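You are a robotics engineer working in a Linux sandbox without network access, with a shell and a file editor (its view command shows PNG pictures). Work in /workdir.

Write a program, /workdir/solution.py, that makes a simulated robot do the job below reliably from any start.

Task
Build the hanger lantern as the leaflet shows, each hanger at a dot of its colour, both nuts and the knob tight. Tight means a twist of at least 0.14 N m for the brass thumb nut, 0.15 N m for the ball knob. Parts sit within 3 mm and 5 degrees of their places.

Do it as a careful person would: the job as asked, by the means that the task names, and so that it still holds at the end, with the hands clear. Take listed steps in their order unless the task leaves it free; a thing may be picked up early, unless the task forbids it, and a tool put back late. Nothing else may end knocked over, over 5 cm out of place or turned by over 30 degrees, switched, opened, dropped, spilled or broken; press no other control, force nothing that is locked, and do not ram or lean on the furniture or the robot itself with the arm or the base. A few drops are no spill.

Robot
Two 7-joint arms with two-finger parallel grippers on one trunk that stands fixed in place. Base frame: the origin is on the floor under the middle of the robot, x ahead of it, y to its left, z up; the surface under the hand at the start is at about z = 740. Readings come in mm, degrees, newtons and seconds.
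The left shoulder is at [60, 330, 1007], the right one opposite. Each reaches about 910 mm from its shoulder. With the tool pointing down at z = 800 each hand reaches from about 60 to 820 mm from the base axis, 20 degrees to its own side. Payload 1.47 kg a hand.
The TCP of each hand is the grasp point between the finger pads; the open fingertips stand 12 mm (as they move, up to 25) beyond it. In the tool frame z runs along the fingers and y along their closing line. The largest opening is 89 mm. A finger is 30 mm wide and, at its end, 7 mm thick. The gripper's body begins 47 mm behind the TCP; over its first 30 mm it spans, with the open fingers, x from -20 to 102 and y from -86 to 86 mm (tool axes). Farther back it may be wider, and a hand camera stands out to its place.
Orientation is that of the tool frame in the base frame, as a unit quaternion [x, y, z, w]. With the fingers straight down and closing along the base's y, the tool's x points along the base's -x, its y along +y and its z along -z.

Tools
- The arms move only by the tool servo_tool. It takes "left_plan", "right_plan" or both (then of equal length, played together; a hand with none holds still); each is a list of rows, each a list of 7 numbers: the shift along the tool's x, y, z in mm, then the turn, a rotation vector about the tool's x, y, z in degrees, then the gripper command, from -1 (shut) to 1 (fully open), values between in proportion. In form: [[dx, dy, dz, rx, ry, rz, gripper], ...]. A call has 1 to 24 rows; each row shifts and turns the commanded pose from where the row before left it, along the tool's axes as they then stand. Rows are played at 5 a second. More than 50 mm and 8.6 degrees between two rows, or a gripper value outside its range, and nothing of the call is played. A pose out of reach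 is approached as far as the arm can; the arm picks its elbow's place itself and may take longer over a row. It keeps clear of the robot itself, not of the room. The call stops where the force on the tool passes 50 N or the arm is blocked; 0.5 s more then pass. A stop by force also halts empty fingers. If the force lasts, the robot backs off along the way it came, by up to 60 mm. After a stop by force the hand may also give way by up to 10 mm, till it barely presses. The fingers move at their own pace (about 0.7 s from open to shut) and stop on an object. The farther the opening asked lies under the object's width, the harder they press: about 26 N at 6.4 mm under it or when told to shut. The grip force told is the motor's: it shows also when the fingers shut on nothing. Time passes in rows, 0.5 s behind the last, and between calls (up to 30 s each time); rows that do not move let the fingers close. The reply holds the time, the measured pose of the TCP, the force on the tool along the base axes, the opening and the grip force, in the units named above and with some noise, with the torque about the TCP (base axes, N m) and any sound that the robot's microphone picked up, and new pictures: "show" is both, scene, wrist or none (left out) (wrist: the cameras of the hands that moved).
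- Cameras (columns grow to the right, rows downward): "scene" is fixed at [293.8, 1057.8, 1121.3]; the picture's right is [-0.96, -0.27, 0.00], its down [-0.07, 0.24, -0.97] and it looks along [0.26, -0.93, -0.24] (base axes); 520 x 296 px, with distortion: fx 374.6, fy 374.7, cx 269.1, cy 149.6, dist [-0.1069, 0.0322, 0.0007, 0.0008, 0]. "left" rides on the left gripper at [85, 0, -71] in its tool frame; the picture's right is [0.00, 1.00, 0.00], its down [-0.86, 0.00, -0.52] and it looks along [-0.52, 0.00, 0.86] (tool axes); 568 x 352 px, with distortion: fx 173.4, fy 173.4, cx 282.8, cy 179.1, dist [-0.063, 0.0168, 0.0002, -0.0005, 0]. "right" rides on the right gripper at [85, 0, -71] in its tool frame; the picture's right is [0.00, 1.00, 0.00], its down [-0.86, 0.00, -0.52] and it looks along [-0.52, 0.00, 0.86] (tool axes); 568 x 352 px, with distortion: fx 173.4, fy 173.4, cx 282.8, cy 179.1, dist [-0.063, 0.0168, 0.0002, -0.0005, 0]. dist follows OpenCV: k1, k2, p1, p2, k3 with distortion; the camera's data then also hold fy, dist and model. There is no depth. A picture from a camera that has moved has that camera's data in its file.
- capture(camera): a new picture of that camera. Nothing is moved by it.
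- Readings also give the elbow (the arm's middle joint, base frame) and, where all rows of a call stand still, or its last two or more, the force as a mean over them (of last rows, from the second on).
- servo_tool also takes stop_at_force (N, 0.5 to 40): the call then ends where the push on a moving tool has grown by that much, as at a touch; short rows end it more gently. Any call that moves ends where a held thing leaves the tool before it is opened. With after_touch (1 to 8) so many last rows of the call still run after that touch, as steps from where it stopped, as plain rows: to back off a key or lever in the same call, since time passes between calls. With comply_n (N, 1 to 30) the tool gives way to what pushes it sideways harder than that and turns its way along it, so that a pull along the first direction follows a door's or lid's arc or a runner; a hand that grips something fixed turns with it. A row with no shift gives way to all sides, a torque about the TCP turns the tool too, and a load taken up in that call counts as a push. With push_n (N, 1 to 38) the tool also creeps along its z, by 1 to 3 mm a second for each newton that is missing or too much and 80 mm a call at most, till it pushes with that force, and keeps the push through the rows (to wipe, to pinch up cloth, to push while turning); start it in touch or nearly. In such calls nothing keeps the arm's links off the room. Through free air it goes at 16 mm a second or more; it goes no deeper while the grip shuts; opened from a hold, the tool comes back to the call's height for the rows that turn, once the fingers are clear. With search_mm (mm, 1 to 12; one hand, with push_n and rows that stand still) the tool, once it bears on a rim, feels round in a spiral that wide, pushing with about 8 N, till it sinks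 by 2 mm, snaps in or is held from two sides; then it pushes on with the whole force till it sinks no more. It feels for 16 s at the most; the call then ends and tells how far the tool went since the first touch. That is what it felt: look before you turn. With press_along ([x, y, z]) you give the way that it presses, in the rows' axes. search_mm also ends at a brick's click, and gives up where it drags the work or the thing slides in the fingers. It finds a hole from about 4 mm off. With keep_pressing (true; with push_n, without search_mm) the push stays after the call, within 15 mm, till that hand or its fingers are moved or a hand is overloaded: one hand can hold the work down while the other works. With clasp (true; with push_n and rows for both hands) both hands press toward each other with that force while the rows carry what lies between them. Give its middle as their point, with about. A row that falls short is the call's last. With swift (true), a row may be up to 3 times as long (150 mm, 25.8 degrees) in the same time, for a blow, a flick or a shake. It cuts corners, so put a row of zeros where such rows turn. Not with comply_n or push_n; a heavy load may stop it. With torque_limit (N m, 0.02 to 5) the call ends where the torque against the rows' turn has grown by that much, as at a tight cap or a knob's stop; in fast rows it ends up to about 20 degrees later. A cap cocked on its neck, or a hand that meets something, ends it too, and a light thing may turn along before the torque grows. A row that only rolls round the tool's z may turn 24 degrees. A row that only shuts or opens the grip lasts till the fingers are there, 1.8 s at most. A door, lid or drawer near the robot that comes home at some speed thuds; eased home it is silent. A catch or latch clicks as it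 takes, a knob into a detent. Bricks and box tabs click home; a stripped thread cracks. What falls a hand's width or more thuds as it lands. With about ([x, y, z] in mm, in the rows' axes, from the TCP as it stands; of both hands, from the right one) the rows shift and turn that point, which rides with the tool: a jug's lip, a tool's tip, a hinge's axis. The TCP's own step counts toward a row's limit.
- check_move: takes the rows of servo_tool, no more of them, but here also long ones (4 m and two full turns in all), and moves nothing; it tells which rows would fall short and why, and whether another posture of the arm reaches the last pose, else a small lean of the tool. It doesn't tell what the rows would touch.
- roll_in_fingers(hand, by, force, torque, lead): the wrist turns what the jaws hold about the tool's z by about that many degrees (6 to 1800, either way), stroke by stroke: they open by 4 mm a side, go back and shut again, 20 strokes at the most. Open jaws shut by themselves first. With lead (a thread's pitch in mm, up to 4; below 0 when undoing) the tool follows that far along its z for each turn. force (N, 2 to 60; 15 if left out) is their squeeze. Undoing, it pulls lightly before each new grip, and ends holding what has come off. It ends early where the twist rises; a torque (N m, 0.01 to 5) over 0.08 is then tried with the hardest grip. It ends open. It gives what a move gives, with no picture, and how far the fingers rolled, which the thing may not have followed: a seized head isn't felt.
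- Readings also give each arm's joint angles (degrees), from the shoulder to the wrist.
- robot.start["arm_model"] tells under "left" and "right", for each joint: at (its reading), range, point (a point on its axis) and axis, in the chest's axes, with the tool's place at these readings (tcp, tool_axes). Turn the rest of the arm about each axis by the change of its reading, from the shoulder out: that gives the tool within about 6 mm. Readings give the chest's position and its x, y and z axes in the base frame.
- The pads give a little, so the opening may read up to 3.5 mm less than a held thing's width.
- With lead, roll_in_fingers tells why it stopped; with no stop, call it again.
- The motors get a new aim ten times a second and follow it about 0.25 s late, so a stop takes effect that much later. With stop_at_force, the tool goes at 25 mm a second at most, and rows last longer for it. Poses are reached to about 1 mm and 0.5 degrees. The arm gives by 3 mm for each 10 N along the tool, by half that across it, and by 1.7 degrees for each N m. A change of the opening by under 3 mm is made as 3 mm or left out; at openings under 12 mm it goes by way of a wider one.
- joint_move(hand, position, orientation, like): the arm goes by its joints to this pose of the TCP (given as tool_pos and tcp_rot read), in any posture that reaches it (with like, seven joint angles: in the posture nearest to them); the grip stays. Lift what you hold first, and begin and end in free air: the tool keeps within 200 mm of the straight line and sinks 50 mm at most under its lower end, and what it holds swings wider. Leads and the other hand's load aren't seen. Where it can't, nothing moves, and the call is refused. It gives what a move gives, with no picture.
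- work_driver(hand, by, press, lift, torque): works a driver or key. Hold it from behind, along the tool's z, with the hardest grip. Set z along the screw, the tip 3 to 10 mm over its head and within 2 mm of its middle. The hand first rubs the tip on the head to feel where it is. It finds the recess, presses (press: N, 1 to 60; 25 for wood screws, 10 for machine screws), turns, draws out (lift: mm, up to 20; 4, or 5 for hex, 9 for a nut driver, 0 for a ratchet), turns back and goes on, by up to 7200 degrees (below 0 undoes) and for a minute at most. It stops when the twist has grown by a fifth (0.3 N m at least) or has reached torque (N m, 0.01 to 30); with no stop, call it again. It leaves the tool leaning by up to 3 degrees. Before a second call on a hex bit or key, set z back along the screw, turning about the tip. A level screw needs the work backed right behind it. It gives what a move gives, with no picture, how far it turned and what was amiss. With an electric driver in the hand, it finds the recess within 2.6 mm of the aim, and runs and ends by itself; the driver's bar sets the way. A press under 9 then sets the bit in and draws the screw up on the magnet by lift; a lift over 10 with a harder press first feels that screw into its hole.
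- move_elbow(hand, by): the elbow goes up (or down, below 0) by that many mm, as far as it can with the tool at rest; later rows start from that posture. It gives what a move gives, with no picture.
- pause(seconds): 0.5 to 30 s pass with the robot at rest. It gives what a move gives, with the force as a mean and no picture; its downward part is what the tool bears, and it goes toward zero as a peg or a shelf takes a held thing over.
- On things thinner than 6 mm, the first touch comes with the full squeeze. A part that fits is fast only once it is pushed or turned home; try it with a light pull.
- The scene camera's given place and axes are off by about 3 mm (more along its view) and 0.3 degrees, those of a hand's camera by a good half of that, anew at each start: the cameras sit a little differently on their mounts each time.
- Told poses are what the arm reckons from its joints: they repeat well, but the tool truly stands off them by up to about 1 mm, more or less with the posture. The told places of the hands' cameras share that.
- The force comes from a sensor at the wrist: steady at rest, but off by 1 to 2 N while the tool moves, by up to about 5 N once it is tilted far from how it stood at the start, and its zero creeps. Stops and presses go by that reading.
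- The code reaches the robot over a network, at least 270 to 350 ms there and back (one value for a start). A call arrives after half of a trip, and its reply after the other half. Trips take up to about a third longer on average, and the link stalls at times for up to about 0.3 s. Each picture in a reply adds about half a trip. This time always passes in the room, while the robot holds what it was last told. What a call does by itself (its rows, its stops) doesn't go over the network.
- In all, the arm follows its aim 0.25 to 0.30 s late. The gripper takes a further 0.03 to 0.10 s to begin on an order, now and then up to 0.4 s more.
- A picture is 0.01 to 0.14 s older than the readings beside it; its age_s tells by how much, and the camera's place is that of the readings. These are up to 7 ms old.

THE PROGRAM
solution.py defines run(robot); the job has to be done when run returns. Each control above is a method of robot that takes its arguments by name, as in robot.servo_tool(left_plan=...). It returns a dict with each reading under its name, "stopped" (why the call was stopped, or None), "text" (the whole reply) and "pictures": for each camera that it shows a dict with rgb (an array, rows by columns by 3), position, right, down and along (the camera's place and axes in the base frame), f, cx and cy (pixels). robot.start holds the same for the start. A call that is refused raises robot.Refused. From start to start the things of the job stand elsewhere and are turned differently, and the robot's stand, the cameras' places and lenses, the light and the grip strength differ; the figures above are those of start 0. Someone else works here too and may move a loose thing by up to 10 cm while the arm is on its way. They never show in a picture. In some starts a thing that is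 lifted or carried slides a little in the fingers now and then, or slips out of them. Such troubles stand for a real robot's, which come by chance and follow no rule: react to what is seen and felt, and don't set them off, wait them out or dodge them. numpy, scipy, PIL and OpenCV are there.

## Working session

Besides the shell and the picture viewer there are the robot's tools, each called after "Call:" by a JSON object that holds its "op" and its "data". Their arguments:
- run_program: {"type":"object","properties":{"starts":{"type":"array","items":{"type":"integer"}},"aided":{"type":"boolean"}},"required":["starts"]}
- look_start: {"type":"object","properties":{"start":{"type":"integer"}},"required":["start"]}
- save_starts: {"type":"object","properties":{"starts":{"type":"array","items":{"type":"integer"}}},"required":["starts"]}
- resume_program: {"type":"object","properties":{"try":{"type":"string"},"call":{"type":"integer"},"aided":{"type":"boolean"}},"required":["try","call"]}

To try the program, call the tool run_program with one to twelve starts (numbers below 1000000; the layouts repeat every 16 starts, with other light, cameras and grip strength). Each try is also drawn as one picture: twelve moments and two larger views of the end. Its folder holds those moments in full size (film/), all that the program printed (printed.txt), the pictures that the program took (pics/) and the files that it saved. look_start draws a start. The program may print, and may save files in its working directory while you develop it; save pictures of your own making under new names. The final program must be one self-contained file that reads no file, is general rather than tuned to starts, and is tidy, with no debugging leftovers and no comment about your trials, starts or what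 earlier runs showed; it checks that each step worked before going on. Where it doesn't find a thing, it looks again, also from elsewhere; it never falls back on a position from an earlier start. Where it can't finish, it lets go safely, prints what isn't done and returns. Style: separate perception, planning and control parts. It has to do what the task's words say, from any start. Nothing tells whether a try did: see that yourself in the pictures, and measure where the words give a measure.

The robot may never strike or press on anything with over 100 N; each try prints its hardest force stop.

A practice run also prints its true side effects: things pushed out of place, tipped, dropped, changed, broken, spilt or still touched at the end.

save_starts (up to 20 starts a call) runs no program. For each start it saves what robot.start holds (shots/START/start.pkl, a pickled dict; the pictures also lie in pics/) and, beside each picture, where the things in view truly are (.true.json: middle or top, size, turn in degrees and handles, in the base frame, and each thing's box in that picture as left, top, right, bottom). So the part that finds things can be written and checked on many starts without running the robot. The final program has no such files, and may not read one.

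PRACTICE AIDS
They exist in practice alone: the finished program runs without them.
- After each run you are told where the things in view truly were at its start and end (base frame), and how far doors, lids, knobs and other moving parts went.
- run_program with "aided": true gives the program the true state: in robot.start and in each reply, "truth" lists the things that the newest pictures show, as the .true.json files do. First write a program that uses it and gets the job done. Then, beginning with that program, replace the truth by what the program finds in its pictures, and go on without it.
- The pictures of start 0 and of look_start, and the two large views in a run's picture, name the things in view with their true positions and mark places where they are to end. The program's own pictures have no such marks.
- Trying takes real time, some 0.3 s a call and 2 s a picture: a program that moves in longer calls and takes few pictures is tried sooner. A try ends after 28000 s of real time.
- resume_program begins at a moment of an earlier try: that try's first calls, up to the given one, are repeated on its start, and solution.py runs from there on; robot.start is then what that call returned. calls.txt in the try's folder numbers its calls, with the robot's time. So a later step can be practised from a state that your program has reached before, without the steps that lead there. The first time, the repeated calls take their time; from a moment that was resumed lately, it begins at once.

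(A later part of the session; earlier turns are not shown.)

```bash
cd /workdir && ls -la . src exp && cat src/10_geometry.py src/20_solids.py
```

```text
.:
total 160
drwxr-xr-x 10 agent agent  4096 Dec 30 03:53 .
drwxr-xr-x 22 root  root   4096 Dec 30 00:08 ..
drwxr-xr-x  2 agent agent  4096 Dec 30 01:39 __pycache__
-rwxr-xr-x  1 agent agent   159 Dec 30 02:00 b.sh
-rw-r--r--  1 agent agent   609 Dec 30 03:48 cal0.py
-rw-r--r--  1 agent agent   564 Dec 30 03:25 data.py
-rw-r--r--  1 agent agent  3608 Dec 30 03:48 dev.py
drwxr-xr-x  2 agent agent  4096 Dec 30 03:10 exp
-rw-r--r--  1 agent agent  1782 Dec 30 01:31 kin0.py
-rw-r--r--  1 agent agent  2330 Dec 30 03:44 lens.pkl
-rw-r--r--  1 agent agent  5490 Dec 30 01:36 lib0.py
-rw-r--r--  1 agent agent   949 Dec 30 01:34 m1.py
-rw-r--r--  1 agent agent  3905 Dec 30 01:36 m2.py
-rw-r--r--  1 agent agent  1019 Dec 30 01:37 m3.py
-rw-r--r--  1 agent agent  1541 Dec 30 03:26 m4.py
-rw-r--r--  1 agent agent   391 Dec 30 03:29 m5.py
-rw-r--r--  1 agent agent  3610 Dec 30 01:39 mot0.py
drwxr-xr-x  2 agent agent  4096 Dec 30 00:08 pics
drwxr-xr-x 27 agent agent  4096 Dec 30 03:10 runs
-rw-r--r--  1 agent agent  4481 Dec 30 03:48 seat.pkl
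-rw-r--r--  1 agent agent   725 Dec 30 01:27 sheet.py
drwxr-xr-x 18 agent agent  4096 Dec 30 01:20 shots
-rw-r--r--  1 agent agent 11405 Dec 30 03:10 solution.py
drwxr-xr-x  2 agent agent  4096 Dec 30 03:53 src
drwxr-xr-x  3 agent agent  4096 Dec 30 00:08 start0
-rw-r--r--  1 agent agent   630 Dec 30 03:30 t1.py
-rw-r--r--  1 agent agent  4474 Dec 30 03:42 t2.py
-rw-r--r--  1 agent agent   505 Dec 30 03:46 t3.py
-rw-r--r--  1 agent agent  2135 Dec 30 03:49 t4.py
-rw-r--r--  1 agent agent  2307 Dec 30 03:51 t5.py
-rw-r--r--  1 agent agent  1644 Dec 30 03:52 t6.py
-rw-r--r--  1 agent agent  1428 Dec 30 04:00 t7.py
drwxr-xr-x  2 agent agent  4096 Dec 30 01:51 v

exp:
total 40
drwxr-xr-x  2 agent agent 4096 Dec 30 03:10 .
drwxr-xr-x 10 agent agent 4096 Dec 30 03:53 ..
-rw-r--r--  1 agent agent 3265 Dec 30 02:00 ctl.py
-rw-r--r--  1 agent agent 1901 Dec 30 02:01 e1.py
-rw-r--r--  1 agent agent 1028 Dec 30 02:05 e2.py
-rw-r--r--  1 agent agent  925 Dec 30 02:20 e3.py
-rw-r--r--  1 agent agent  793 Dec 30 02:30 e4.py
-rw-r--r--  1 agent agent 1217 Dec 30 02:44 e5.py
-rw-r--r--  1 agent agent 2942 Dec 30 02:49 e6.py
-rw-r--r--  1 agent agent 1862 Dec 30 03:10 e7.py

src:
total 56
drwxr-xr-x  2 agent agent 4096 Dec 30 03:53 .
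drwxr-xr-x 10 agent agent 4096 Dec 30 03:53 ..
-rw-r--r--  1 agent agent 2958 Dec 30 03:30 10_geometry.py
-rw-r--r--  1 agent agent 4738 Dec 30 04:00 20_solids.py
-rw-r--r--  1 agent agent 5274 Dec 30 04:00 25_parts.py
-rw-r--r--  1 agent agent 1880 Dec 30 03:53 27_kinds.py
-rw-r--r--  1 agent agent 9240 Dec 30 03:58 30_vision.py
-rw-r--r--  1 agent agent 4214 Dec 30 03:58 32_find.py
-rw-r--r--  1 agent agent 3504 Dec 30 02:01 40_kin.py
"""Builds the hanger lantern: candle, sleeve, beads, disc, nuts, hangers, lid and knob.

Lengths are in mm, angles in degrees, forces in N, all in the robot's base frame unless said otherwise.
"""
import copy
from dataclasses import dataclass, field, replace

import cv2
import numpy as np
from scipy.ndimage import gaussian_filter1d, maximum_filter
from scipy.optimize import least_squares
from scipy.spatial.transform import Rotation


class Trouble(Exception):
    """A step did not go as it should."""


class Slipped(Trouble):
    """The held part has left the fingers."""


# ======================================================================================================
# Geometry
# ======================================================================================================

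X, Y, Z = np.eye(3)


def rot(axis, degrees):
    return Rotation.from_rotvec(np.asarray(axis, float) * np.radians(degrees)).as_matrix()


def rotvec(matrix):
    return Rotation.from_matrix(matrix).as_rotvec(degrees=True)


def heading(azimuth):
    return np.array([np.cos(np.radians(azimuth)), np.sin(np.radians(azimuth)), 0.0])


def azimuth_of(vector):
    return float(np.degrees(np.arctan2(vector[1], vector[0])))


def wrap(angle, period=360.0):
    return (angle + period / 2) % period - period / 2


def unit(vectors):
    return vectors / (np.linalg.norm(vectors, axis=-1, keepdims=True) + 1e-12)


def flat(vector):
    return np.asarray(vector, float) * [1, 1, 0]


def pointing(axis):
    """The least turn that takes z to the axis."""
    return rot(unit(np.cross(Z, axis) + 1e-9 * X), np.degrees(np.arccos(np.clip(axis[2], -1, 1))))


def lean(azimuth, tilt):
    """Tool axes with the fingers down, tilted toward the azimuth, and the camera on that side."""
    return rot(Z, azimuth) @ rot(Y, -tilt) @ np.diag([1.0, -1.0, -1.0])


@dataclass(frozen=True, eq=False)
class Pose:
    p: np.ndarray
    R: np.ndarray = field(default_factory=lambda: np.eye(3))

    def __matmul__(self, other):
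        if isinstance(other, Pose):
            return Pose(self.p + self.R @ other.p, self.R @ other.R)
        return np.asarray(other, float) @ self.R.T + self.p

    def __add__(self, shift):
        return Pose(self.p + shift, self.R)

    def __sub__(self, shift):
        return Pose(self.p - shift, self.R)

    @property
    def inv(self):
        return Pose(-self.R.T @ self.p, self.R.T)

    @property
    def yaw(self):
        return azimuth_of(self.R[:, 0])

    @property
    def tilt(self):
        return float(np.degrees(np.arccos(np.clip(self.R[2, 2], -1, 1))))

    def turned(self, matrix, about):
        return Pose(about + matrix @ (self.p - about), matrix @ self.R)

    def toward(self, other, share):
        turn = rotvec(self.R.T @ other.R)
        return Pose(self.p + share * (other.p - self.p), self.R @ rot(turn, share))


def upright(position, yaw=0.0):
    return Pose(np.asarray(position, float), rot(Z, yaw))



@dataclass(frozen=True, eq=False)
class Solid:
    """A box, or a cylinder along z, given by its middle and half its size."""

    pose: Pose
    half: np.ndarray
    round: bool = False

    def at(self, pose):
        return replace(self, pose=pose @ self.pose)

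    def distance(self, points):
        local = np.abs(self.pose.inv @ points)
        if self.round:
            local[..., 0], local[..., 1] = np.hypot(local[..., 0], local[..., 1]), -1e3
        over = local - self.half
        return np.linalg.norm(np.maximum(over, 0), axis=-1) + np.minimum(over.max(-1), 0)

    def hides(self, eye, points, grown):
        """Whether the solid, grown by so much, stands between the eye and each of the points."""
        origin, half = self.pose.inv @ eye, self.half + grown
        ray = (points - eye) @ self.pose.R + 1e-9
        low, high = np.sort([(-half - origin) / ray, (half - origin) / ray], axis=0)
        enter, leave = np.maximum(low.max(-1), 0), np.minimum(high.min(-1), 1)
        if self.round:
            square = (ray[..., :2] ** 2).sum(-1)
            nearest = -(ray[..., :2] @ origin[:2]) / square
            chord = np.sqrt(np.maximum(nearest ** 2 - (origin[:2] @ origin[:2] - half[0] ** 2) / square, 0))
            enter, leave = np.maximum(enter, nearest - chord), np.minimum(leave, nearest + chord)
        return enter < leave

    def skin(self, step):
        """Points on the surface, no farther apart than the step."""
        grid = np.stack(np.meshgrid(*[np.linspace(-1, 1, int(np.ceil(2 * h / step)) + 1) for h in self.half]), -1)
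        grid = grid[np.abs(grid).max(-1) == 1]
        if self.round:
            grid[:, :2] = unit(grid[:, :2]) * np.abs(grid[:, :2]).max(-1, keepdims=True)
        return self.pose @ (grid * self.half)


def box(xs, ys, zs):
    low, high = np.sort([xs, ys, zs], axis=1).T
    return Solid(Pose((low + high) / 2), (high - low) / 2)


def drum(radius, low, high, at=(0, 0)):
    return Solid(upright([*at, (low + high) / 2]), np.array([radius, radius, (high - low) / 2]), True)


def ring(radius, z, at=(0, 0), step=4.0):
    """Edge marks round a level circle. A mark is a point and the edge's direction there."""
    angles = np.linspace(0, 2 * np.pi, int(np.clip(2 * np.pi * radius / step, 10, 64)), endpoint=False)
    out = np.stack([np.cos(angles), np.sin(angles), 0 * angles], -1)
    return np.stack([radius * out + [*at, z], np.cross(Z, out)], 1)


def lines(*corners, step=4.0):
    """Edge marks along straight lines from corner to corner."""
    marks = []
    for a, b in zip(np.array(corners[:-1], float), np.array(corners[1:], float)):
        count = int(np.clip(np.linalg.norm(b - a) / step, 1, 10))
        marks += [(a + (b - a) * (i + 1) / (count + 1), unit(b - a)) for i in range(count)]
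    return np.array(marks)


def carried(marks, pose):
    return np.stack([pose @ marks[:, 0], marks[:, 1] @ pose.R.T], 1)


@dataclass(frozen=True, eq=False)
class Shape:
    """What a thing looks like and the room it takes, in its own frame.

    Sharp edges are listed. The flanks of posts, the rims of balls (radius, height, from and to which height) and
    the mouths of a bore (radius, height, facing up or down) follow from where the eye is.
    """

    edges: tuple = ()
    posts: tuple = ()
    balls: tuple = ()
    mouths: tuple = ()
    bulk: tuple = ()

    @property
    def solids(self):
        return [*self.posts, *self.bulk]

    def outline(self, eye):
        """The edge marks that the thing itself doesn't hide from the eye."""
        marks = list(self.edges)
        for post in self.posts:
            away = flat(eye - post.pose.p)
            share = post.half[0] / (np.linalg.norm(away) + 1e-9)
            for side in (-1, 1) if share < 0.7 else ():
                flank = post.pose.p + post.half[0] * heading(azimuth_of(away) + side * np.degrees(np.arccos(share)))
                marks.append(lines(flank - post.half[2] * Z, flank + post.half[2] * Z))
        for radius, z, (low, high) in self.balls:
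            toward = unit(eye - z * Z)
            share = radius / np.linalg.norm(eye - z * Z)
            facing = Pose(z * Z + share * radius * toward, pointing(toward))
            rim = carried(ring(radius * np.sqrt(1 - share ** 2), 0, step=2.5), facing)
            marks.append(rim[(rim[:, 0, 2] > low) & (rim[:, 0, 2] < high)])
        marks += [ring(radius, z, step=1.5) for radius, z, way in self.mouths if way * unit(eye - z * Z)[2] > 0.25]
        marks = np.concatenate(marks)
        return marks[~hidden(eye, marks[:, 0], self.solids, -0.4)]


def hidden(eye, points, solids, grown):
    return np.any([np.zeros(points.shape[:-1], bool)] + [solid.hides(eye, points, grown) for solid in solids], 0)
```

```bash
cd /workdir && cat src/25_parts.py src/27_kinds.py
```

```text
# ======================================================================================================
# The kit and the gripper. A part's origin is the middle of its underside.
# ======================================================================================================

STATIONS = 22.5 + 45 * np.arange(8)
POST_PLACES = (-46.0, 46.0)
BASE_TOP, POST_TOP, ROD_TIP = 28.0, 206.0, 242.0
DISC_SEAT, DISC_TOP, HUB_TOP, STUD_TIP = 222.0, 8.6, 34.0, 66.0
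HANGER_RADIUS, HANGER_SEAT, HANGER_LENGTH = 67.5, 4.0, 250.0
DOT_RADIUS = 82.1


def round_about(marks):
    return np.concatenate([carried(marks, upright(0 * Z, angle)) for angle in STATIONS])


def hanger_shape():
    def mirrored(points):
        return points + [(x, HANGER_LENGTH - z) for x, z in points[::-1]]

    def on_faces(points):
        return [lines(*[(x, y, z) for x, z in points], step=8) for y in (-4.8, 4.8)]

    def strut(a, b):
        a, b = np.insert(a, 1, 0.0), np.insert(b, 1, 0.0)
        return Solid(Pose((a + b) / 2, pointing(unit(b - a))), np.array([5, 4.8, np.linalg.norm(b - a) / 2]))

    edges = on_faces(mirrored([(7.7, 2), (7.7, 24), (46.2, 87.5), (58, 101), (73.5, 112), (81, 119.5), (82.8, 124.9)]))
    edges += on_faces(mirrored([(-0.3, 35), (54, 124.9)]))
    bulk = [box((54, 73), (-4.8, 4.8), (112, 138)), box((73, 82.5), (-4.8, 4.8), (120, 130))]
    for end, inward in ((0, 1), (HANGER_LENGTH, -1)):
        edges += on_faces([(-7.7, end + 2 * inward), (-7.7, end + 31 * inward)])
        edges.append(lines(*[(6.2 * x, 4.6 * y, end + 0.5 * inward)
                             for x, y in ((-1, -1), (1, -1), (1, 1), (-1, 1), (-1, -1))], step=2))
        bulk += [box((-7.7, 7.7), (-4.8, 4.8), (end + inward, end + 32 * inward)),
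                 strut((3.8, end + 29 * inward), (59.0, end + 120 * inward))]
    return Shape(tuple(edges), (drum(3.3, 32, 218, at=(-4.5, 0)),), bulk=tuple(bulk))


BASE = Shape(
    (ring(89, BASE_TOP), ring(30.1, BASE_TOP), round_about(ring(4.8, BASE_TOP, at=(DOT_RADIUS, 0))),
     round_about(lines(*[(x, y, BASE_TOP) for x, y in ((75, -5.3), (59.6, -5.3), (59.6, 5.3), (75, 5.3))])),
     *[ring(5.9, POST_TOP, at=(0, y)) for y in POST_PLACES], *[ring(1.8, ROD_TIP, at=(0, y)) for y in POST_PLACES]),
    (*[drum(5.9, BASE_TOP, POST_TOP, at=(0, y)) for y in POST_PLACES],
     *[drum(2.6, POST_TOP, ROD_TIP - 1, at=(0, y)) for y in POST_PLACES]),
    bulk=(drum(89, 0, BASE_TOP),))
CANDLE = Shape((ring(22.3, 100), ring(19, 100), ring(22.3, 0)), (drum(22.3, 0, 100),), bulk=(drum(4, 100, 114),))
SLEEVE = Shape((ring(29.1, 135), ring(26.7, 135), ring(29.1, 0)), (drum(29.1, 0, 135),))
BEAD = Shape(balls=((10.6, 8, (-1.5, 17.5)),), mouths=((3.3, 16, 1), (3.3, 0, -1)),
             bulk=(drum(6.5, 0, 16), drum(9.5, 5, 11)))
NUT = Shape((ring(9.4, 11.6, step=2.5), ring(9.7, 1, step=2.5)), (drum(9.7, 1, 11.4),), mouths=((3.1, 12, 1),))
DISC = Shape(
    (round_about(lines(*[(x, y, DISC_TOP) for x, y in (
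        (70.1, -29), (74.5, -7.3), (70.5, -5.6), (58.5, -5.6), (58.5, 5.6), (70.5, 5.6), (74.5, 7.3), (70.1, 29))],
        step=6)), ring(12, HUB_TOP), ring(12, DISC_TOP), ring(1.9, STUD_TIP)),
    (drum(12, DISC_TOP, HUB_TOP), drum(2.6, HUB_TOP, STUD_TIP - 1)), bulk=(drum(75, 0, DISC_TOP),))
DISC_HOLES = Shape(tuple(ring(3.5, DISC_TOP, at=(0, y)) for y in POST_PLACES), bulk=DISC.posts)
HANGER = hanger_shape()
LID = Shape((ring(79.5, 13.6), ring(67.6, 13.6), ring(83.7, 0.4), ring(15.3, 33), ring(3.1, 33)),
            (drum(15.3, 15, 33),), bulk=(drum(79, 2, 13.6), drum(83.5, 0, 1)))
KNOB = Shape(balls=((13.6, 19, (9, 40)),), bulk=(drum(6, 0, 30), drum(11, 11, 27)))
JIG = [box((91, 105), (-52, 52), (0, 16)).at(upright(0 * Z, yaw)) for yaw in (0, 90, 180, 270)]
RAILS = [box((x - 6, x + 6), (268, 430), (0, 8)) for x in (-135, -65)]


def fingertip(gap):
    """How far the fingertips stand beyond the TCP."""
    return np.sqrt(55 ** 2 - (gap / 2 - 9) ** 2) - 30.0


def gripper(gap):
    """The gripper in the tool frame: fingers first, the camera's housing last."""
    tip, inner = fingertip(gap), gap / 2
    solids = []
    for side in (-1, 1):
        solids += [box((-15.5, 15.5), side * (inner + np.array([0, 7.3])), (tip - 42, tip)),
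                   box((-8, 8), side * (inner + np.array([7, 14.3])), (tip - 42, tip - 11)),
                   box((-12, 12), side * (inner + np.array([5, 24])), (tip - 60, tip - 38)),
                   box((-12, 12), (side * 10, side * (52 + 0.38 * gap)), (-70, tip - 55))]
    return solids + [box((-20, 38), (-52, 52), (-150, -47)), box((-55, -20), (-17, 17), (-117, -80)),
                     box((-38, 38), (-38, 38), (-170, -90)), box((38, 90), (-13, 13), (-130, -85)),
                     box((72, 102), (-13, 13), (-95, -62))]


def finger_shape(side, opened):
    """The edges of one finger that a hand's camera sees. The origin is the middle of the pad's end."""
    strokes = [((15.65, 2.5, -1.9), (15.65, 6.3, -1.9)), ((15.65, 6.85, -3), (15.65, 6.85, -14)),
               ((7.6, 9, -11), (7.6, 13, -11)), ((7.6, 13.85, -12), (7.6, 13.85, -29))]
    if opened:
        strokes += [((13, 0, -0.3), (-13, 0, -0.3)), ((-15.65, 0, -5), (-15.65, 0, -35))]
    return Shape(tuple(lines(*np.array(stroke) * [1, side, 1], step=1.5) for stroke in strokes))


@dataclass(frozen=True, eq=False)
class Look:
    """How a kind of part is told in pictures."""

    shape: Shape
    paint: str
    spots: np.ndarray                     # points of the part that show its paint
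    lies: tuple = (upright(0 * Z),)       # the ways it may rest, over the board's level
    sketch: Shape = None                  # an outline that all these have in common, on the first one's level
    doubt: tuple = (3, 3, 3, 0.01, 0.01, 0.01)


def lying(azimuth, height, middle):
    """A part on its side, with the point that far along its axis at the height."""
    axes = pointing(heading(azimuth))
    return Pose(height * Z - axes @ (middle * Z), axes)


TABLE_LEVEL = -9.0
BASE_LOOK = Look(BASE, "wood", ring(45, BASE_TOP)[:, 0], tuple(upright(0 * Z, yaw) for yaw in range(0, 180, 5)),
                 Shape((ring(89, BASE_TOP), ring(30.1, BASE_TOP))), (3, 3, 3, 0.01, 0.01, 3))
CANDLE_LOOK = Look(CANDLE, "pale", ring(14, 94)[:, 0])
SLEEVE_LOOK = Look(SLEEVE, "pale", ring(27, 130)[:, 0])
BEAD_LOOK = Look(BEAD, "wood", ring(6, 12)[:, 0],
                 tuple(pose + level * Z for level in (0, TABLE_LEVEL)
                       for pose in (upright(0 * Z), *[lying(azimuth, 10.5, 8) for azimuth in range(0, 180, 20)])),
                 Shape(balls=((10.5, 5, (-20, 20)),)))
NUT_LOOK = Look(NUT, "brass", ring(6.5, 11)[:, 0])
DISC_LOOK = Look(DISC, "wood", ring(35, DISC_TOP)[:, 0],
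                 tuple(Pose(7 * Z, slope @ rot(Z, yaw)) for yaw in (0, 11, 22, 34)
                       for slope in (np.eye(3), *[rot(heading(azimuth), 11) for azimuth in range(0, 360, 60)])),
                 Shape((ring(75, DISC_TOP, step=9), ring(12, HUB_TOP), ring(12, DISC_TOP)), DISC.posts),
                 (3, 3, 5, 5, 5, 6))
LID_LOOK = Look(LID, "pale", ring(45, 14)[:, 0], doubt=(3, 3, 3, 2, 2, 0.01))
KNOB_LOOK = Look(KNOB, "teal", ring(6, 24)[:, 0])
```

```bash
cd /workdir && cat src/30_vision.py src/32_find.py src/40_kin.py
```

```text
# ======================================================================================================
# Perception
# ======================================================================================================

@dataclass(frozen=True, eq=False)
class Lens:
    """How a camera truly sits against its told place."""

    seat: Pose = upright(0 * Z)


def camera_pose(picture):
    left, _, right = np.linalg.svd(np.array([picture[axis] for axis in ("right", "down", "along")], float).T)
    return Pose(np.array(picture["position"], float), left @ right)


def sample(image, pixels):
    pixels = pixels.astype(np.float32)
    return cv2.remap(image, pixels[..., 0], pixels[..., 1], cv2.INTER_LINEAR)


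class View:
    """A hand camera's picture, with the tool's pose and the fingers' opening at that moment."""

    def __init__(self, picture, lens, mount, gap):
        self.picture, self.lens, self.gap = picture, lens, gap
        self.told = camera_pose(picture)
        self.tool = self.told @ mount.inv
        self.rgb = np.asarray(picture["rgb"], np.float32)[..., :3]
        self.light = 255 * (self.rgb / 255) ** 2.2
        self.grain = self._grain()
        self.free = self._free()

    @property
    def pose(self):
        return self.told @ self.lens.seat

    def through(self, lens):
        view = copy.copy(self)
        view.lens = lens
        return view

    def project(self, points):
        local = self.pose.inv @ points
        x, y = np.moveaxis(np.clip(local[..., :2] / np.maximum(local[..., 2:], 1e-3), -3, 3), -1, 0)
        k1, k2, p1, p2, k3 = self.picture["dist"]
        r2 = x * x + y * y
        gain = 1 + r2 * (k1 + r2 * (k2 + r2 * k3))
        u = x * gain + 2 * p1 * x * y + p2 * (r2 + 2 * x * x)
        v = y * gain + 2 * p2 * x * y + p1 * (r2 + 2 * y * y)
        return np.stack([self.picture["f"] * u + self.picture["cx"], self.picture["fy"] * v + self.picture["cy"]], -1)

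    def _grain(self):
        """The direction of the edge at each pixel, as a doubled angle, with a length of 1 where it is sharp."""
        level = cv2.GaussianBlur(200 * np.log(self.rgb + 40), (0, 0), 0.6)
        du, dv = (cv2.Scharr(level, cv2.CV_32F, *order, scale=1 / 32) for order in ((1, 0), (0, 1)))
        uu, vv, uv = (du * du).sum(-1), (dv * dv).sum(-1), (du * dv).sum(-1)
        angle = np.arctan2(2 * uv, uu - vv) / 2
        pixels, aside = np.dstack(np.indices(uu.shape)[::-1]), 2.5 * np.dstack([np.cos(angle), np.sin(angle)])
        shading = np.minimum(sample(uu + vv, pixels + aside), sample(uu + vv, pixels - aside))
        return np.dstack([uu - vv, 2 * uv]) / (uu + vv + 4 * shading + 7.0 ** 2)[..., None]

    def _free(self):
        """1 where the picture shows more than the gripper and its own border."""
        free = np.zeros(self.rgb.shape[:2], np.float32)
        free[4:-4, 4:-4] = 1
        for solid in gripper(self.gap)[:9]:
            points = self.tool @ solid.skin(20)
            points = points[(self.pose.inv @ points)[:, 2] > 15]
            cv2.fillConvexPoly(free, cv2.convexHull(self.project(points).round().astype(np.int32)), 0)
        return free

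    def unhidden(self, marks, others):
        solids = [solid.at(self.tool) for solid in gripper(self.gap)[:9]]
        inside = np.abs(self.project(marks[:, 0]) / self.rgb.shape[1::-1] - 0.5).max(-1) < 0.485
        return inside & ~hidden(self.pose.p, marks[:, 0], solids, 1.2) & ~hidden(self.pose.p, marks[:, 0], others, 0.3)

    def across(self, points, directions):
        """Where edge marks fall in the picture, and the unit vectors across them."""
        pixels = self.project(points)
        return pixels, unit(self.project(points + 0.1 * directions) - pixels)[..., ::-1] * [1, -1]

    def agreement(self, pixels, normals, grain):
        doubled = np.stack([normals[..., 0] ** 2 - normals[..., 1] ** 2, 2 * normals.prod(-1)], -1)
        return (sample(grain, pixels) * doubled).sum(-1)

    def snap(self, marks, reach):
        """The picture's edge nearest to each mark: its pixel, the direction across it, and how clear it is."""
        pixels, normals = self.across(marks[:, 0], marks[:, 1])
        steps = np.arange(-reach - 2, reach + 2.1, 0.25)
        line = pixels[:, None] + steps[:, None] * normals[:, None]
        profile = np.mean([sample(self.light, line + shift * normals[:, None, ::-1] * [1, -1])
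                           for shift in (-0.7, 0, 0.7)], 0)
        slope = 4 * np.linalg.norm(gaussian_filter1d(profile, 2.4, axis=1, order=1), axis=-1)
        slope /= 2.2 * (profile.mean((1, 2))[:, None] / 255 + 0.01) ** 0.545
        peaks = np.sqrt(slope) * np.exp(-0.5 * (steps / reach) ** 2) * (np.abs(steps) <= reach)
        peaks *= (slope >= np.roll(slope, 1, 1)) & (slope >= np.roll(slope, -1, 1))
        rows, best = np.arange(len(marks)), np.clip(peaks.argmax(1), 1, len(steps) - 2)
        before, top, after = (slope[rows, best + i] for i in (-1, 0, 1))
        offsets = steps[best] + 0.25 * np.clip((before - after) / (2 * (before - 2 * top + after) - 1e-9), -1, 1)
        found = pixels + offsets[:, None] * normals
        aligned = self.agreement(found[None], normals[None], self.grain)[0] > 0.1
        return found, normals, (peaks[rows, best] > 0) * aligned * np.clip((top - 2.5) / 8, 0, 1)

    def colours(self, points):
        if not len(points):
            return np.zeros((0, 3))
        pixels = self.project(points)[None]
        return sample(self.rgb, pixels)[0][sample(self.free, pixels)[0] > 0.99]


def visible(view, shape, pose, others=()):
    """The shape's edge marks, in its own frame, that the view can show."""
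    marks = shape.outline(pose.inv @ view.pose.p)
    return marks if others is None else marks[view.unhidden(carried(marks, pose), others)]


def nudged(pose, change):
    """The pose shifted by the first three numbers and turned about its origin by the next three."""
    return Pose(pose.p + change[:3], rot(change[3:6], 1) @ pose.R)


def adjust(scene, doubt, reaches):
    """The numbers, each near zero within its doubt, that lay scene(numbers) best on the pictures' edges.

    A scene is a list of (view, shape, pose, solids in the way); None for the last leaves out the gripper too.
    """
    doubt = np.asarray(doubt, float)
    scaled = np.zeros(len(doubt))
    for reach in reaches:
        matches = []
        for view, shape, pose, others in scene(scaled * doubt):
            marks = visible(view, shape, pose, others)
            matches.append((marks[:, 0], *view.snap(carried(marks, pose), reach)) if len(marks) else None)

        def misfit(trial):
            off = np.concatenate([np.zeros(0)] + [
                ((view.project(pose @ match[0]) - match[1]) * match[2]).sum(-1) * np.sqrt(match[3])
                for (view, _, pose, _), match in zip(scene(trial * doubt), matches) if match])
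            soft = 0.2 * reach
            return np.r_[np.sign(off) * soft * np.sqrt(np.log1p((off / soft) ** 2)) / 0.4, trial]

        scaled = least_squares(misfit, scaled, max_nfev=12).x
    return scaled * doubt


def fit(views, shape, guess, doubt, others=(), reaches=(4, 3, 2, 1.5)):
    """The pose near the guess at which the shape lies on the pictures' edges."""
    return nudged(guess, adjust(lambda change: [(view, shape, nudged(guess, change), others) for view in views],
                                doubt, reaches))


def support(views, shape, pose, others=()):
    """How much of the shape's outline the pictures show at this pose, from about 0 to 1."""
    total, count = 0.0, 12
    for view in views:
        marks = carried(visible(view, shape, pose, others), pose)
        if len(marks):
            total += view.agreement(*view.across(marks[None, :, 0], marks[None, :, 1]), view.grain).sum()
            count += len(marks)
    return total / count


def scan(views, shape, pose, span, step, blur, tile=24):
    """The places round the pose, on its level and best first, where the pictures show the shape's outline."""
    count = tile * np.ceil(2 * np.broadcast_to(span, 2) / (tile * step)).astype(int)
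    shifts = step * np.stack(np.meshgrid(*[np.arange(n) - (n - 1) / 2 for n in count], [0], indexing="ij"), -1)[:, :, 0]
    total, weight = np.zeros((2, *count))
    for view in views:
        grain = cv2.GaussianBlur(view.grain, (0, 0), blur) * view.free[..., None]
        for i, j in np.ndindex(*count // tile):
            part = np.s_[i * tile:(i + 1) * tile, j * tile:(j + 1) * tile]
            middle = shifts[part].mean((0, 1))
            marks = carried(visible(view, shape, pose + middle, None), pose)
            marks = marks[np.unique(np.linspace(0, len(marks) - 1, 70).astype(int))]
            normals = view.across(marks[:, 0] + middle, marks[:, 1])[1]
            pixels = view.project(marks[:, 0] + shifts[part].reshape(-1, 1, 3))
            total[part] += view.agreement(pixels, normals, grain).mean(-1).reshape(tile, tile)
            weight[part] += sample(view.free, pixels).mean(-1).reshape(tile, tile)
    score = total / (weight + 0.4)
    peaks = np.argwhere((score == maximum_filter(score, int(16 / step))) & (score > 0.05))
    return sorted([(score[i, j], pose + shifts[i, j]) for i, j in peaks], key=lambda peak: -peak[0])


def calibrate(views, base):
    """A camera's true seat, from views of the fingers and of the base. Also gives the base's pose."""
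    openings = sorted({round(view.gap / 8) for view in views})
    fingers = {(side, opened): finger_shape(side, opened) for side in (-1, 1) for opened in (False, True)}

    def scene(numbers):
        lens, place, things = Lens(nudged(upright(0 * Z), numbers)), nudged(base, numbers[6:12]), []
        for view, sag in zip(views, numbers[12 + len(openings):].reshape(-1, 3)):
            view = view.through(lens)
            inner = (view.gap / 2 + 0.45 if view.gap > 3 else -0.7) + numbers[12 + openings.index(round(view.gap / 8))]
            things.append((view, BASE, place + sag, ()))
            things += [(view, fingers[side, view.gap > 20], view.tool @ upright([0, side * inner, fingertip(view.gap)]),
                        None) for side in (-1, 1)]
        return things

    doubt = [1.7, 1.7, 2.5, 0.2, 0.2, 0.2, 4, 4, 4, 0.05, 0.05, 2] + [0.2] * len(openings) + [0.5] * 3 * len(views)
    numbers = adjust(scene, doubt, (6, 4, 3, 2, 1.5))
    return Lens(nudged(upright(0 * Z), numbers)), nudged(base, numbers[6:12])


LIKELY, CERTAIN = 0.1, 0.95
PAINTS = {"wood": ((0.17, -0.29), (0.25, -0.35), (0.33, -0.6), (0.25, -0.22)), "pale": ((0.02, -0.08),),
          "yellow": ((0.0, -0.33), (0.04, -0.55), (0.15, -0.85), (0.3, -1.3)), "teal": ((-0.35, -0.04), (-1.2, 0.0))}


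def paint_share(views, points, paint, others=()):
    """The share of the points that show the paint. Brass is yellow, or white where it glares."""
    colours = np.concatenate([view.colours(points[~hidden(view.pose.p, points, others, 1)]) for view in views]) + 8
    tints = np.log(colours[:, [0, 2]] / colours[:, [1]])
    distances = [np.linalg.norm(tints[:, None] - samples, axis=-1).min(1) for samples in PAINTS.values()]
    names = np.array(list(PAINTS))[np.argmin(distances, 0)]
    shown = (names == "yellow") | (colours.min(1) > 235) if paint == "brass" else names == paint
    return shown.sum() / (len(shown) + 1)


def likeness(views, look, pose, others=()):
    """How surely the pictures show the part at this pose, from 0 to 1."""
    painted = paint_share(views, pose @ look.spots, look.paint, others)
    return support(views, look.shape, pose, others) * min(1.0, 2 * painted)


def settle(views, look, place, others=()):
    """The part's pose near a place on the board's level, in the way of resting that fits best."""
    guesses = [look.lies[0] + place]
    if len(look.lies) > 1:
        tries = [scan(views, look.shape, lie + place, 12, 1.5, 0.6, tile=16)[:1] for lie in look.lies]
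        guesses = [pose for _, pose in tries[0] + sorted(sum(tries[1:], []), key=lambda peak: -peak[0])[:3]] or guesses
    poses = [fit(views, look.shape, guess, look.doubt, others) for guess in guesses]
    return max(poses, key=lambda pose: support(views, look.shape, pose, others))


def search(views, look, middle, span, count=1, others=()):
    """Up to so many poses of the part in an area round the middle, the surest first."""
    level = look.lies[0].p
    peaks = scan(views, look.sketch or look.shape, upright(middle + level), span, 3, 1.2)
    found = []
    for _, peak in peaks[:60]:
        heart = peak @ look.spots.mean(0)
        taken = [*others, *[solid.at(pose) for _, pose in found for solid in look.shape.solids]]
        if (all(solid.distance(heart) > 7 for solid in taken)
                and paint_share(views, peak @ look.spots, look.paint, others) > 0.3):
            pose = settle(views, look, peak.p - level, others)
            apart = all(solid.distance(pose @ look.spots.mean(0)) > 7 for solid in taken)
            found.append((apart * likeness(views, look, pose, others), pose))
        if len(found) > count + 2 or sum(score > CERTAIN for score, _ in found) >= count:
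            break
    return sorted([pair for pair in found if pair[0] > LIKELY], key=lambda pair: -pair[0])[:count]


def with_holes(views, disc):
    """The disc's pose turned so that its holes are where the pictures show them."""
    turned = [disc @ upright(0 * Z, yaw) for yaw in (0, 45, 90, 135)]
    return max(turned, key=lambda pose: support(views, DISC_HOLES, pose))

class Kinematics:
    """One arm's joints. All methods take any number of leading axes."""

    STRAIGHT = 23.0
    SEEDS = np.array([[0, 10, 0, 100, *wrist] for wrist in
                      ((0, 60, 0), (-90, 60, 110), (90, 60, -110), (0, -50, 0), (60, -70, -40), (-60, -70, 40))], float)

    def __init__(self, start, side):
        model = start["arm_model"][side]
        chest = Pose(np.array(start["chest position"], float), np.array(start["chest axes"], float).T)
        self.zero = np.array(model["at"], float)
        self.limits = np.array(model["range"], float)
        self.points = chest @ model["point"]
        self.axes = unit(np.array(model["axis"]) @ chest.R.T)
        self.tool = chest @ Pose(np.array(model["tcp"], float), np.array(model["tool_axes"], float).T)
        self.cross = np.cross(np.eye(3), self.axes[:, None])
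        self.shoulder = self.points[0]

    def forward(self, q):
        """Tool position and axes, and a point on each joint's axis with its direction."""
        angles = np.radians(q - self.zero)[..., None, None]
        turns = np.eye(3) + np.sin(angles) * self.cross + (1 - np.cos(angles)) * (self.cross @ self.cross)
        turn, shift = np.broadcast_to(np.eye(3), q.shape[:-1] + (3, 3)), np.zeros(3)
        points, axes = [], []
        for joint in range(7):
            points.append(turn @ self.points[joint] + shift)
            axes.append(turn @ self.axes[joint])
            turn = turn @ turns[..., joint, :, :]
            shift = points[-1] - turn @ self.points[joint]
        return turn @ self.tool.p + shift, turn @ self.tool.R, np.stack(points, -2), np.stack(axes, -2)

    def pose(self, q):
        return Pose(*self.forward(np.asarray(q, float))[:2])

    def inverse(self, position, axes, seed, rounds=30):
        """Joint angles near the seed, with its upper-arm roll, and whether they reach the pose."""
        q = np.array(seed, float)
        for _ in range(rounds):
            at, facing, points, joints = self.forward(q)
            twist = rotvec((axes @ facing.swapaxes(-1, -2)).reshape(-1, 3, 3)).reshape(at.shape)
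            error = np.concatenate([position - at, 200 * np.radians(twist)], -1)
            jacobian = np.concatenate([np.cross(joints, at[..., None, :] - points), 200 * joints], -1)
            jacobian[..., 2, :] = 0
            normal = jacobian.swapaxes(-1, -2) @ jacobian + 9 * np.eye(6)
            step = np.degrees(jacobian @ np.linalg.solve(normal, error[..., None]))[..., 0]
            q += step * np.minimum(1, 25 / (np.abs(step).max(-1, keepdims=True) + 1e-9))
            q[..., 3] = np.maximum(q[..., 3], self.STRAIGHT + 1)
        q[..., [4, 6]] = wrap(q[..., [4, 6]])
        return q, np.linalg.norm(error, axis=-1) < 0.5

    def postures(self, position, axes):
        """Elbow-up joint angles for each of the wrist's ways of reaching the poses."""
        seeds = np.broadcast_to(self.SEEDS, position.shape[:-1] + self.SEEDS.shape).copy()
        wrist = position - 247 * axes[..., 2] - self.shoulder
        seeds[..., 0] = self.axes[0, 2] * np.degrees(np.arctan2(wrist[..., 1], wrist[..., 0]))[..., None]
        return self.inverse(position[..., None, :], axes[..., None, :, :], seeds)

    def room(self, q):
        """How far the joints are from their ends, a stretched elbow and a straight wrist."""
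        ends = np.minimum(q - self.limits[:, 0], self.limits[:, 1] - q).min(-1)
        return np.minimum.reduce([ends, q[..., 3] - self.STRAIGHT, np.abs(q[..., 5]) + 5])
```

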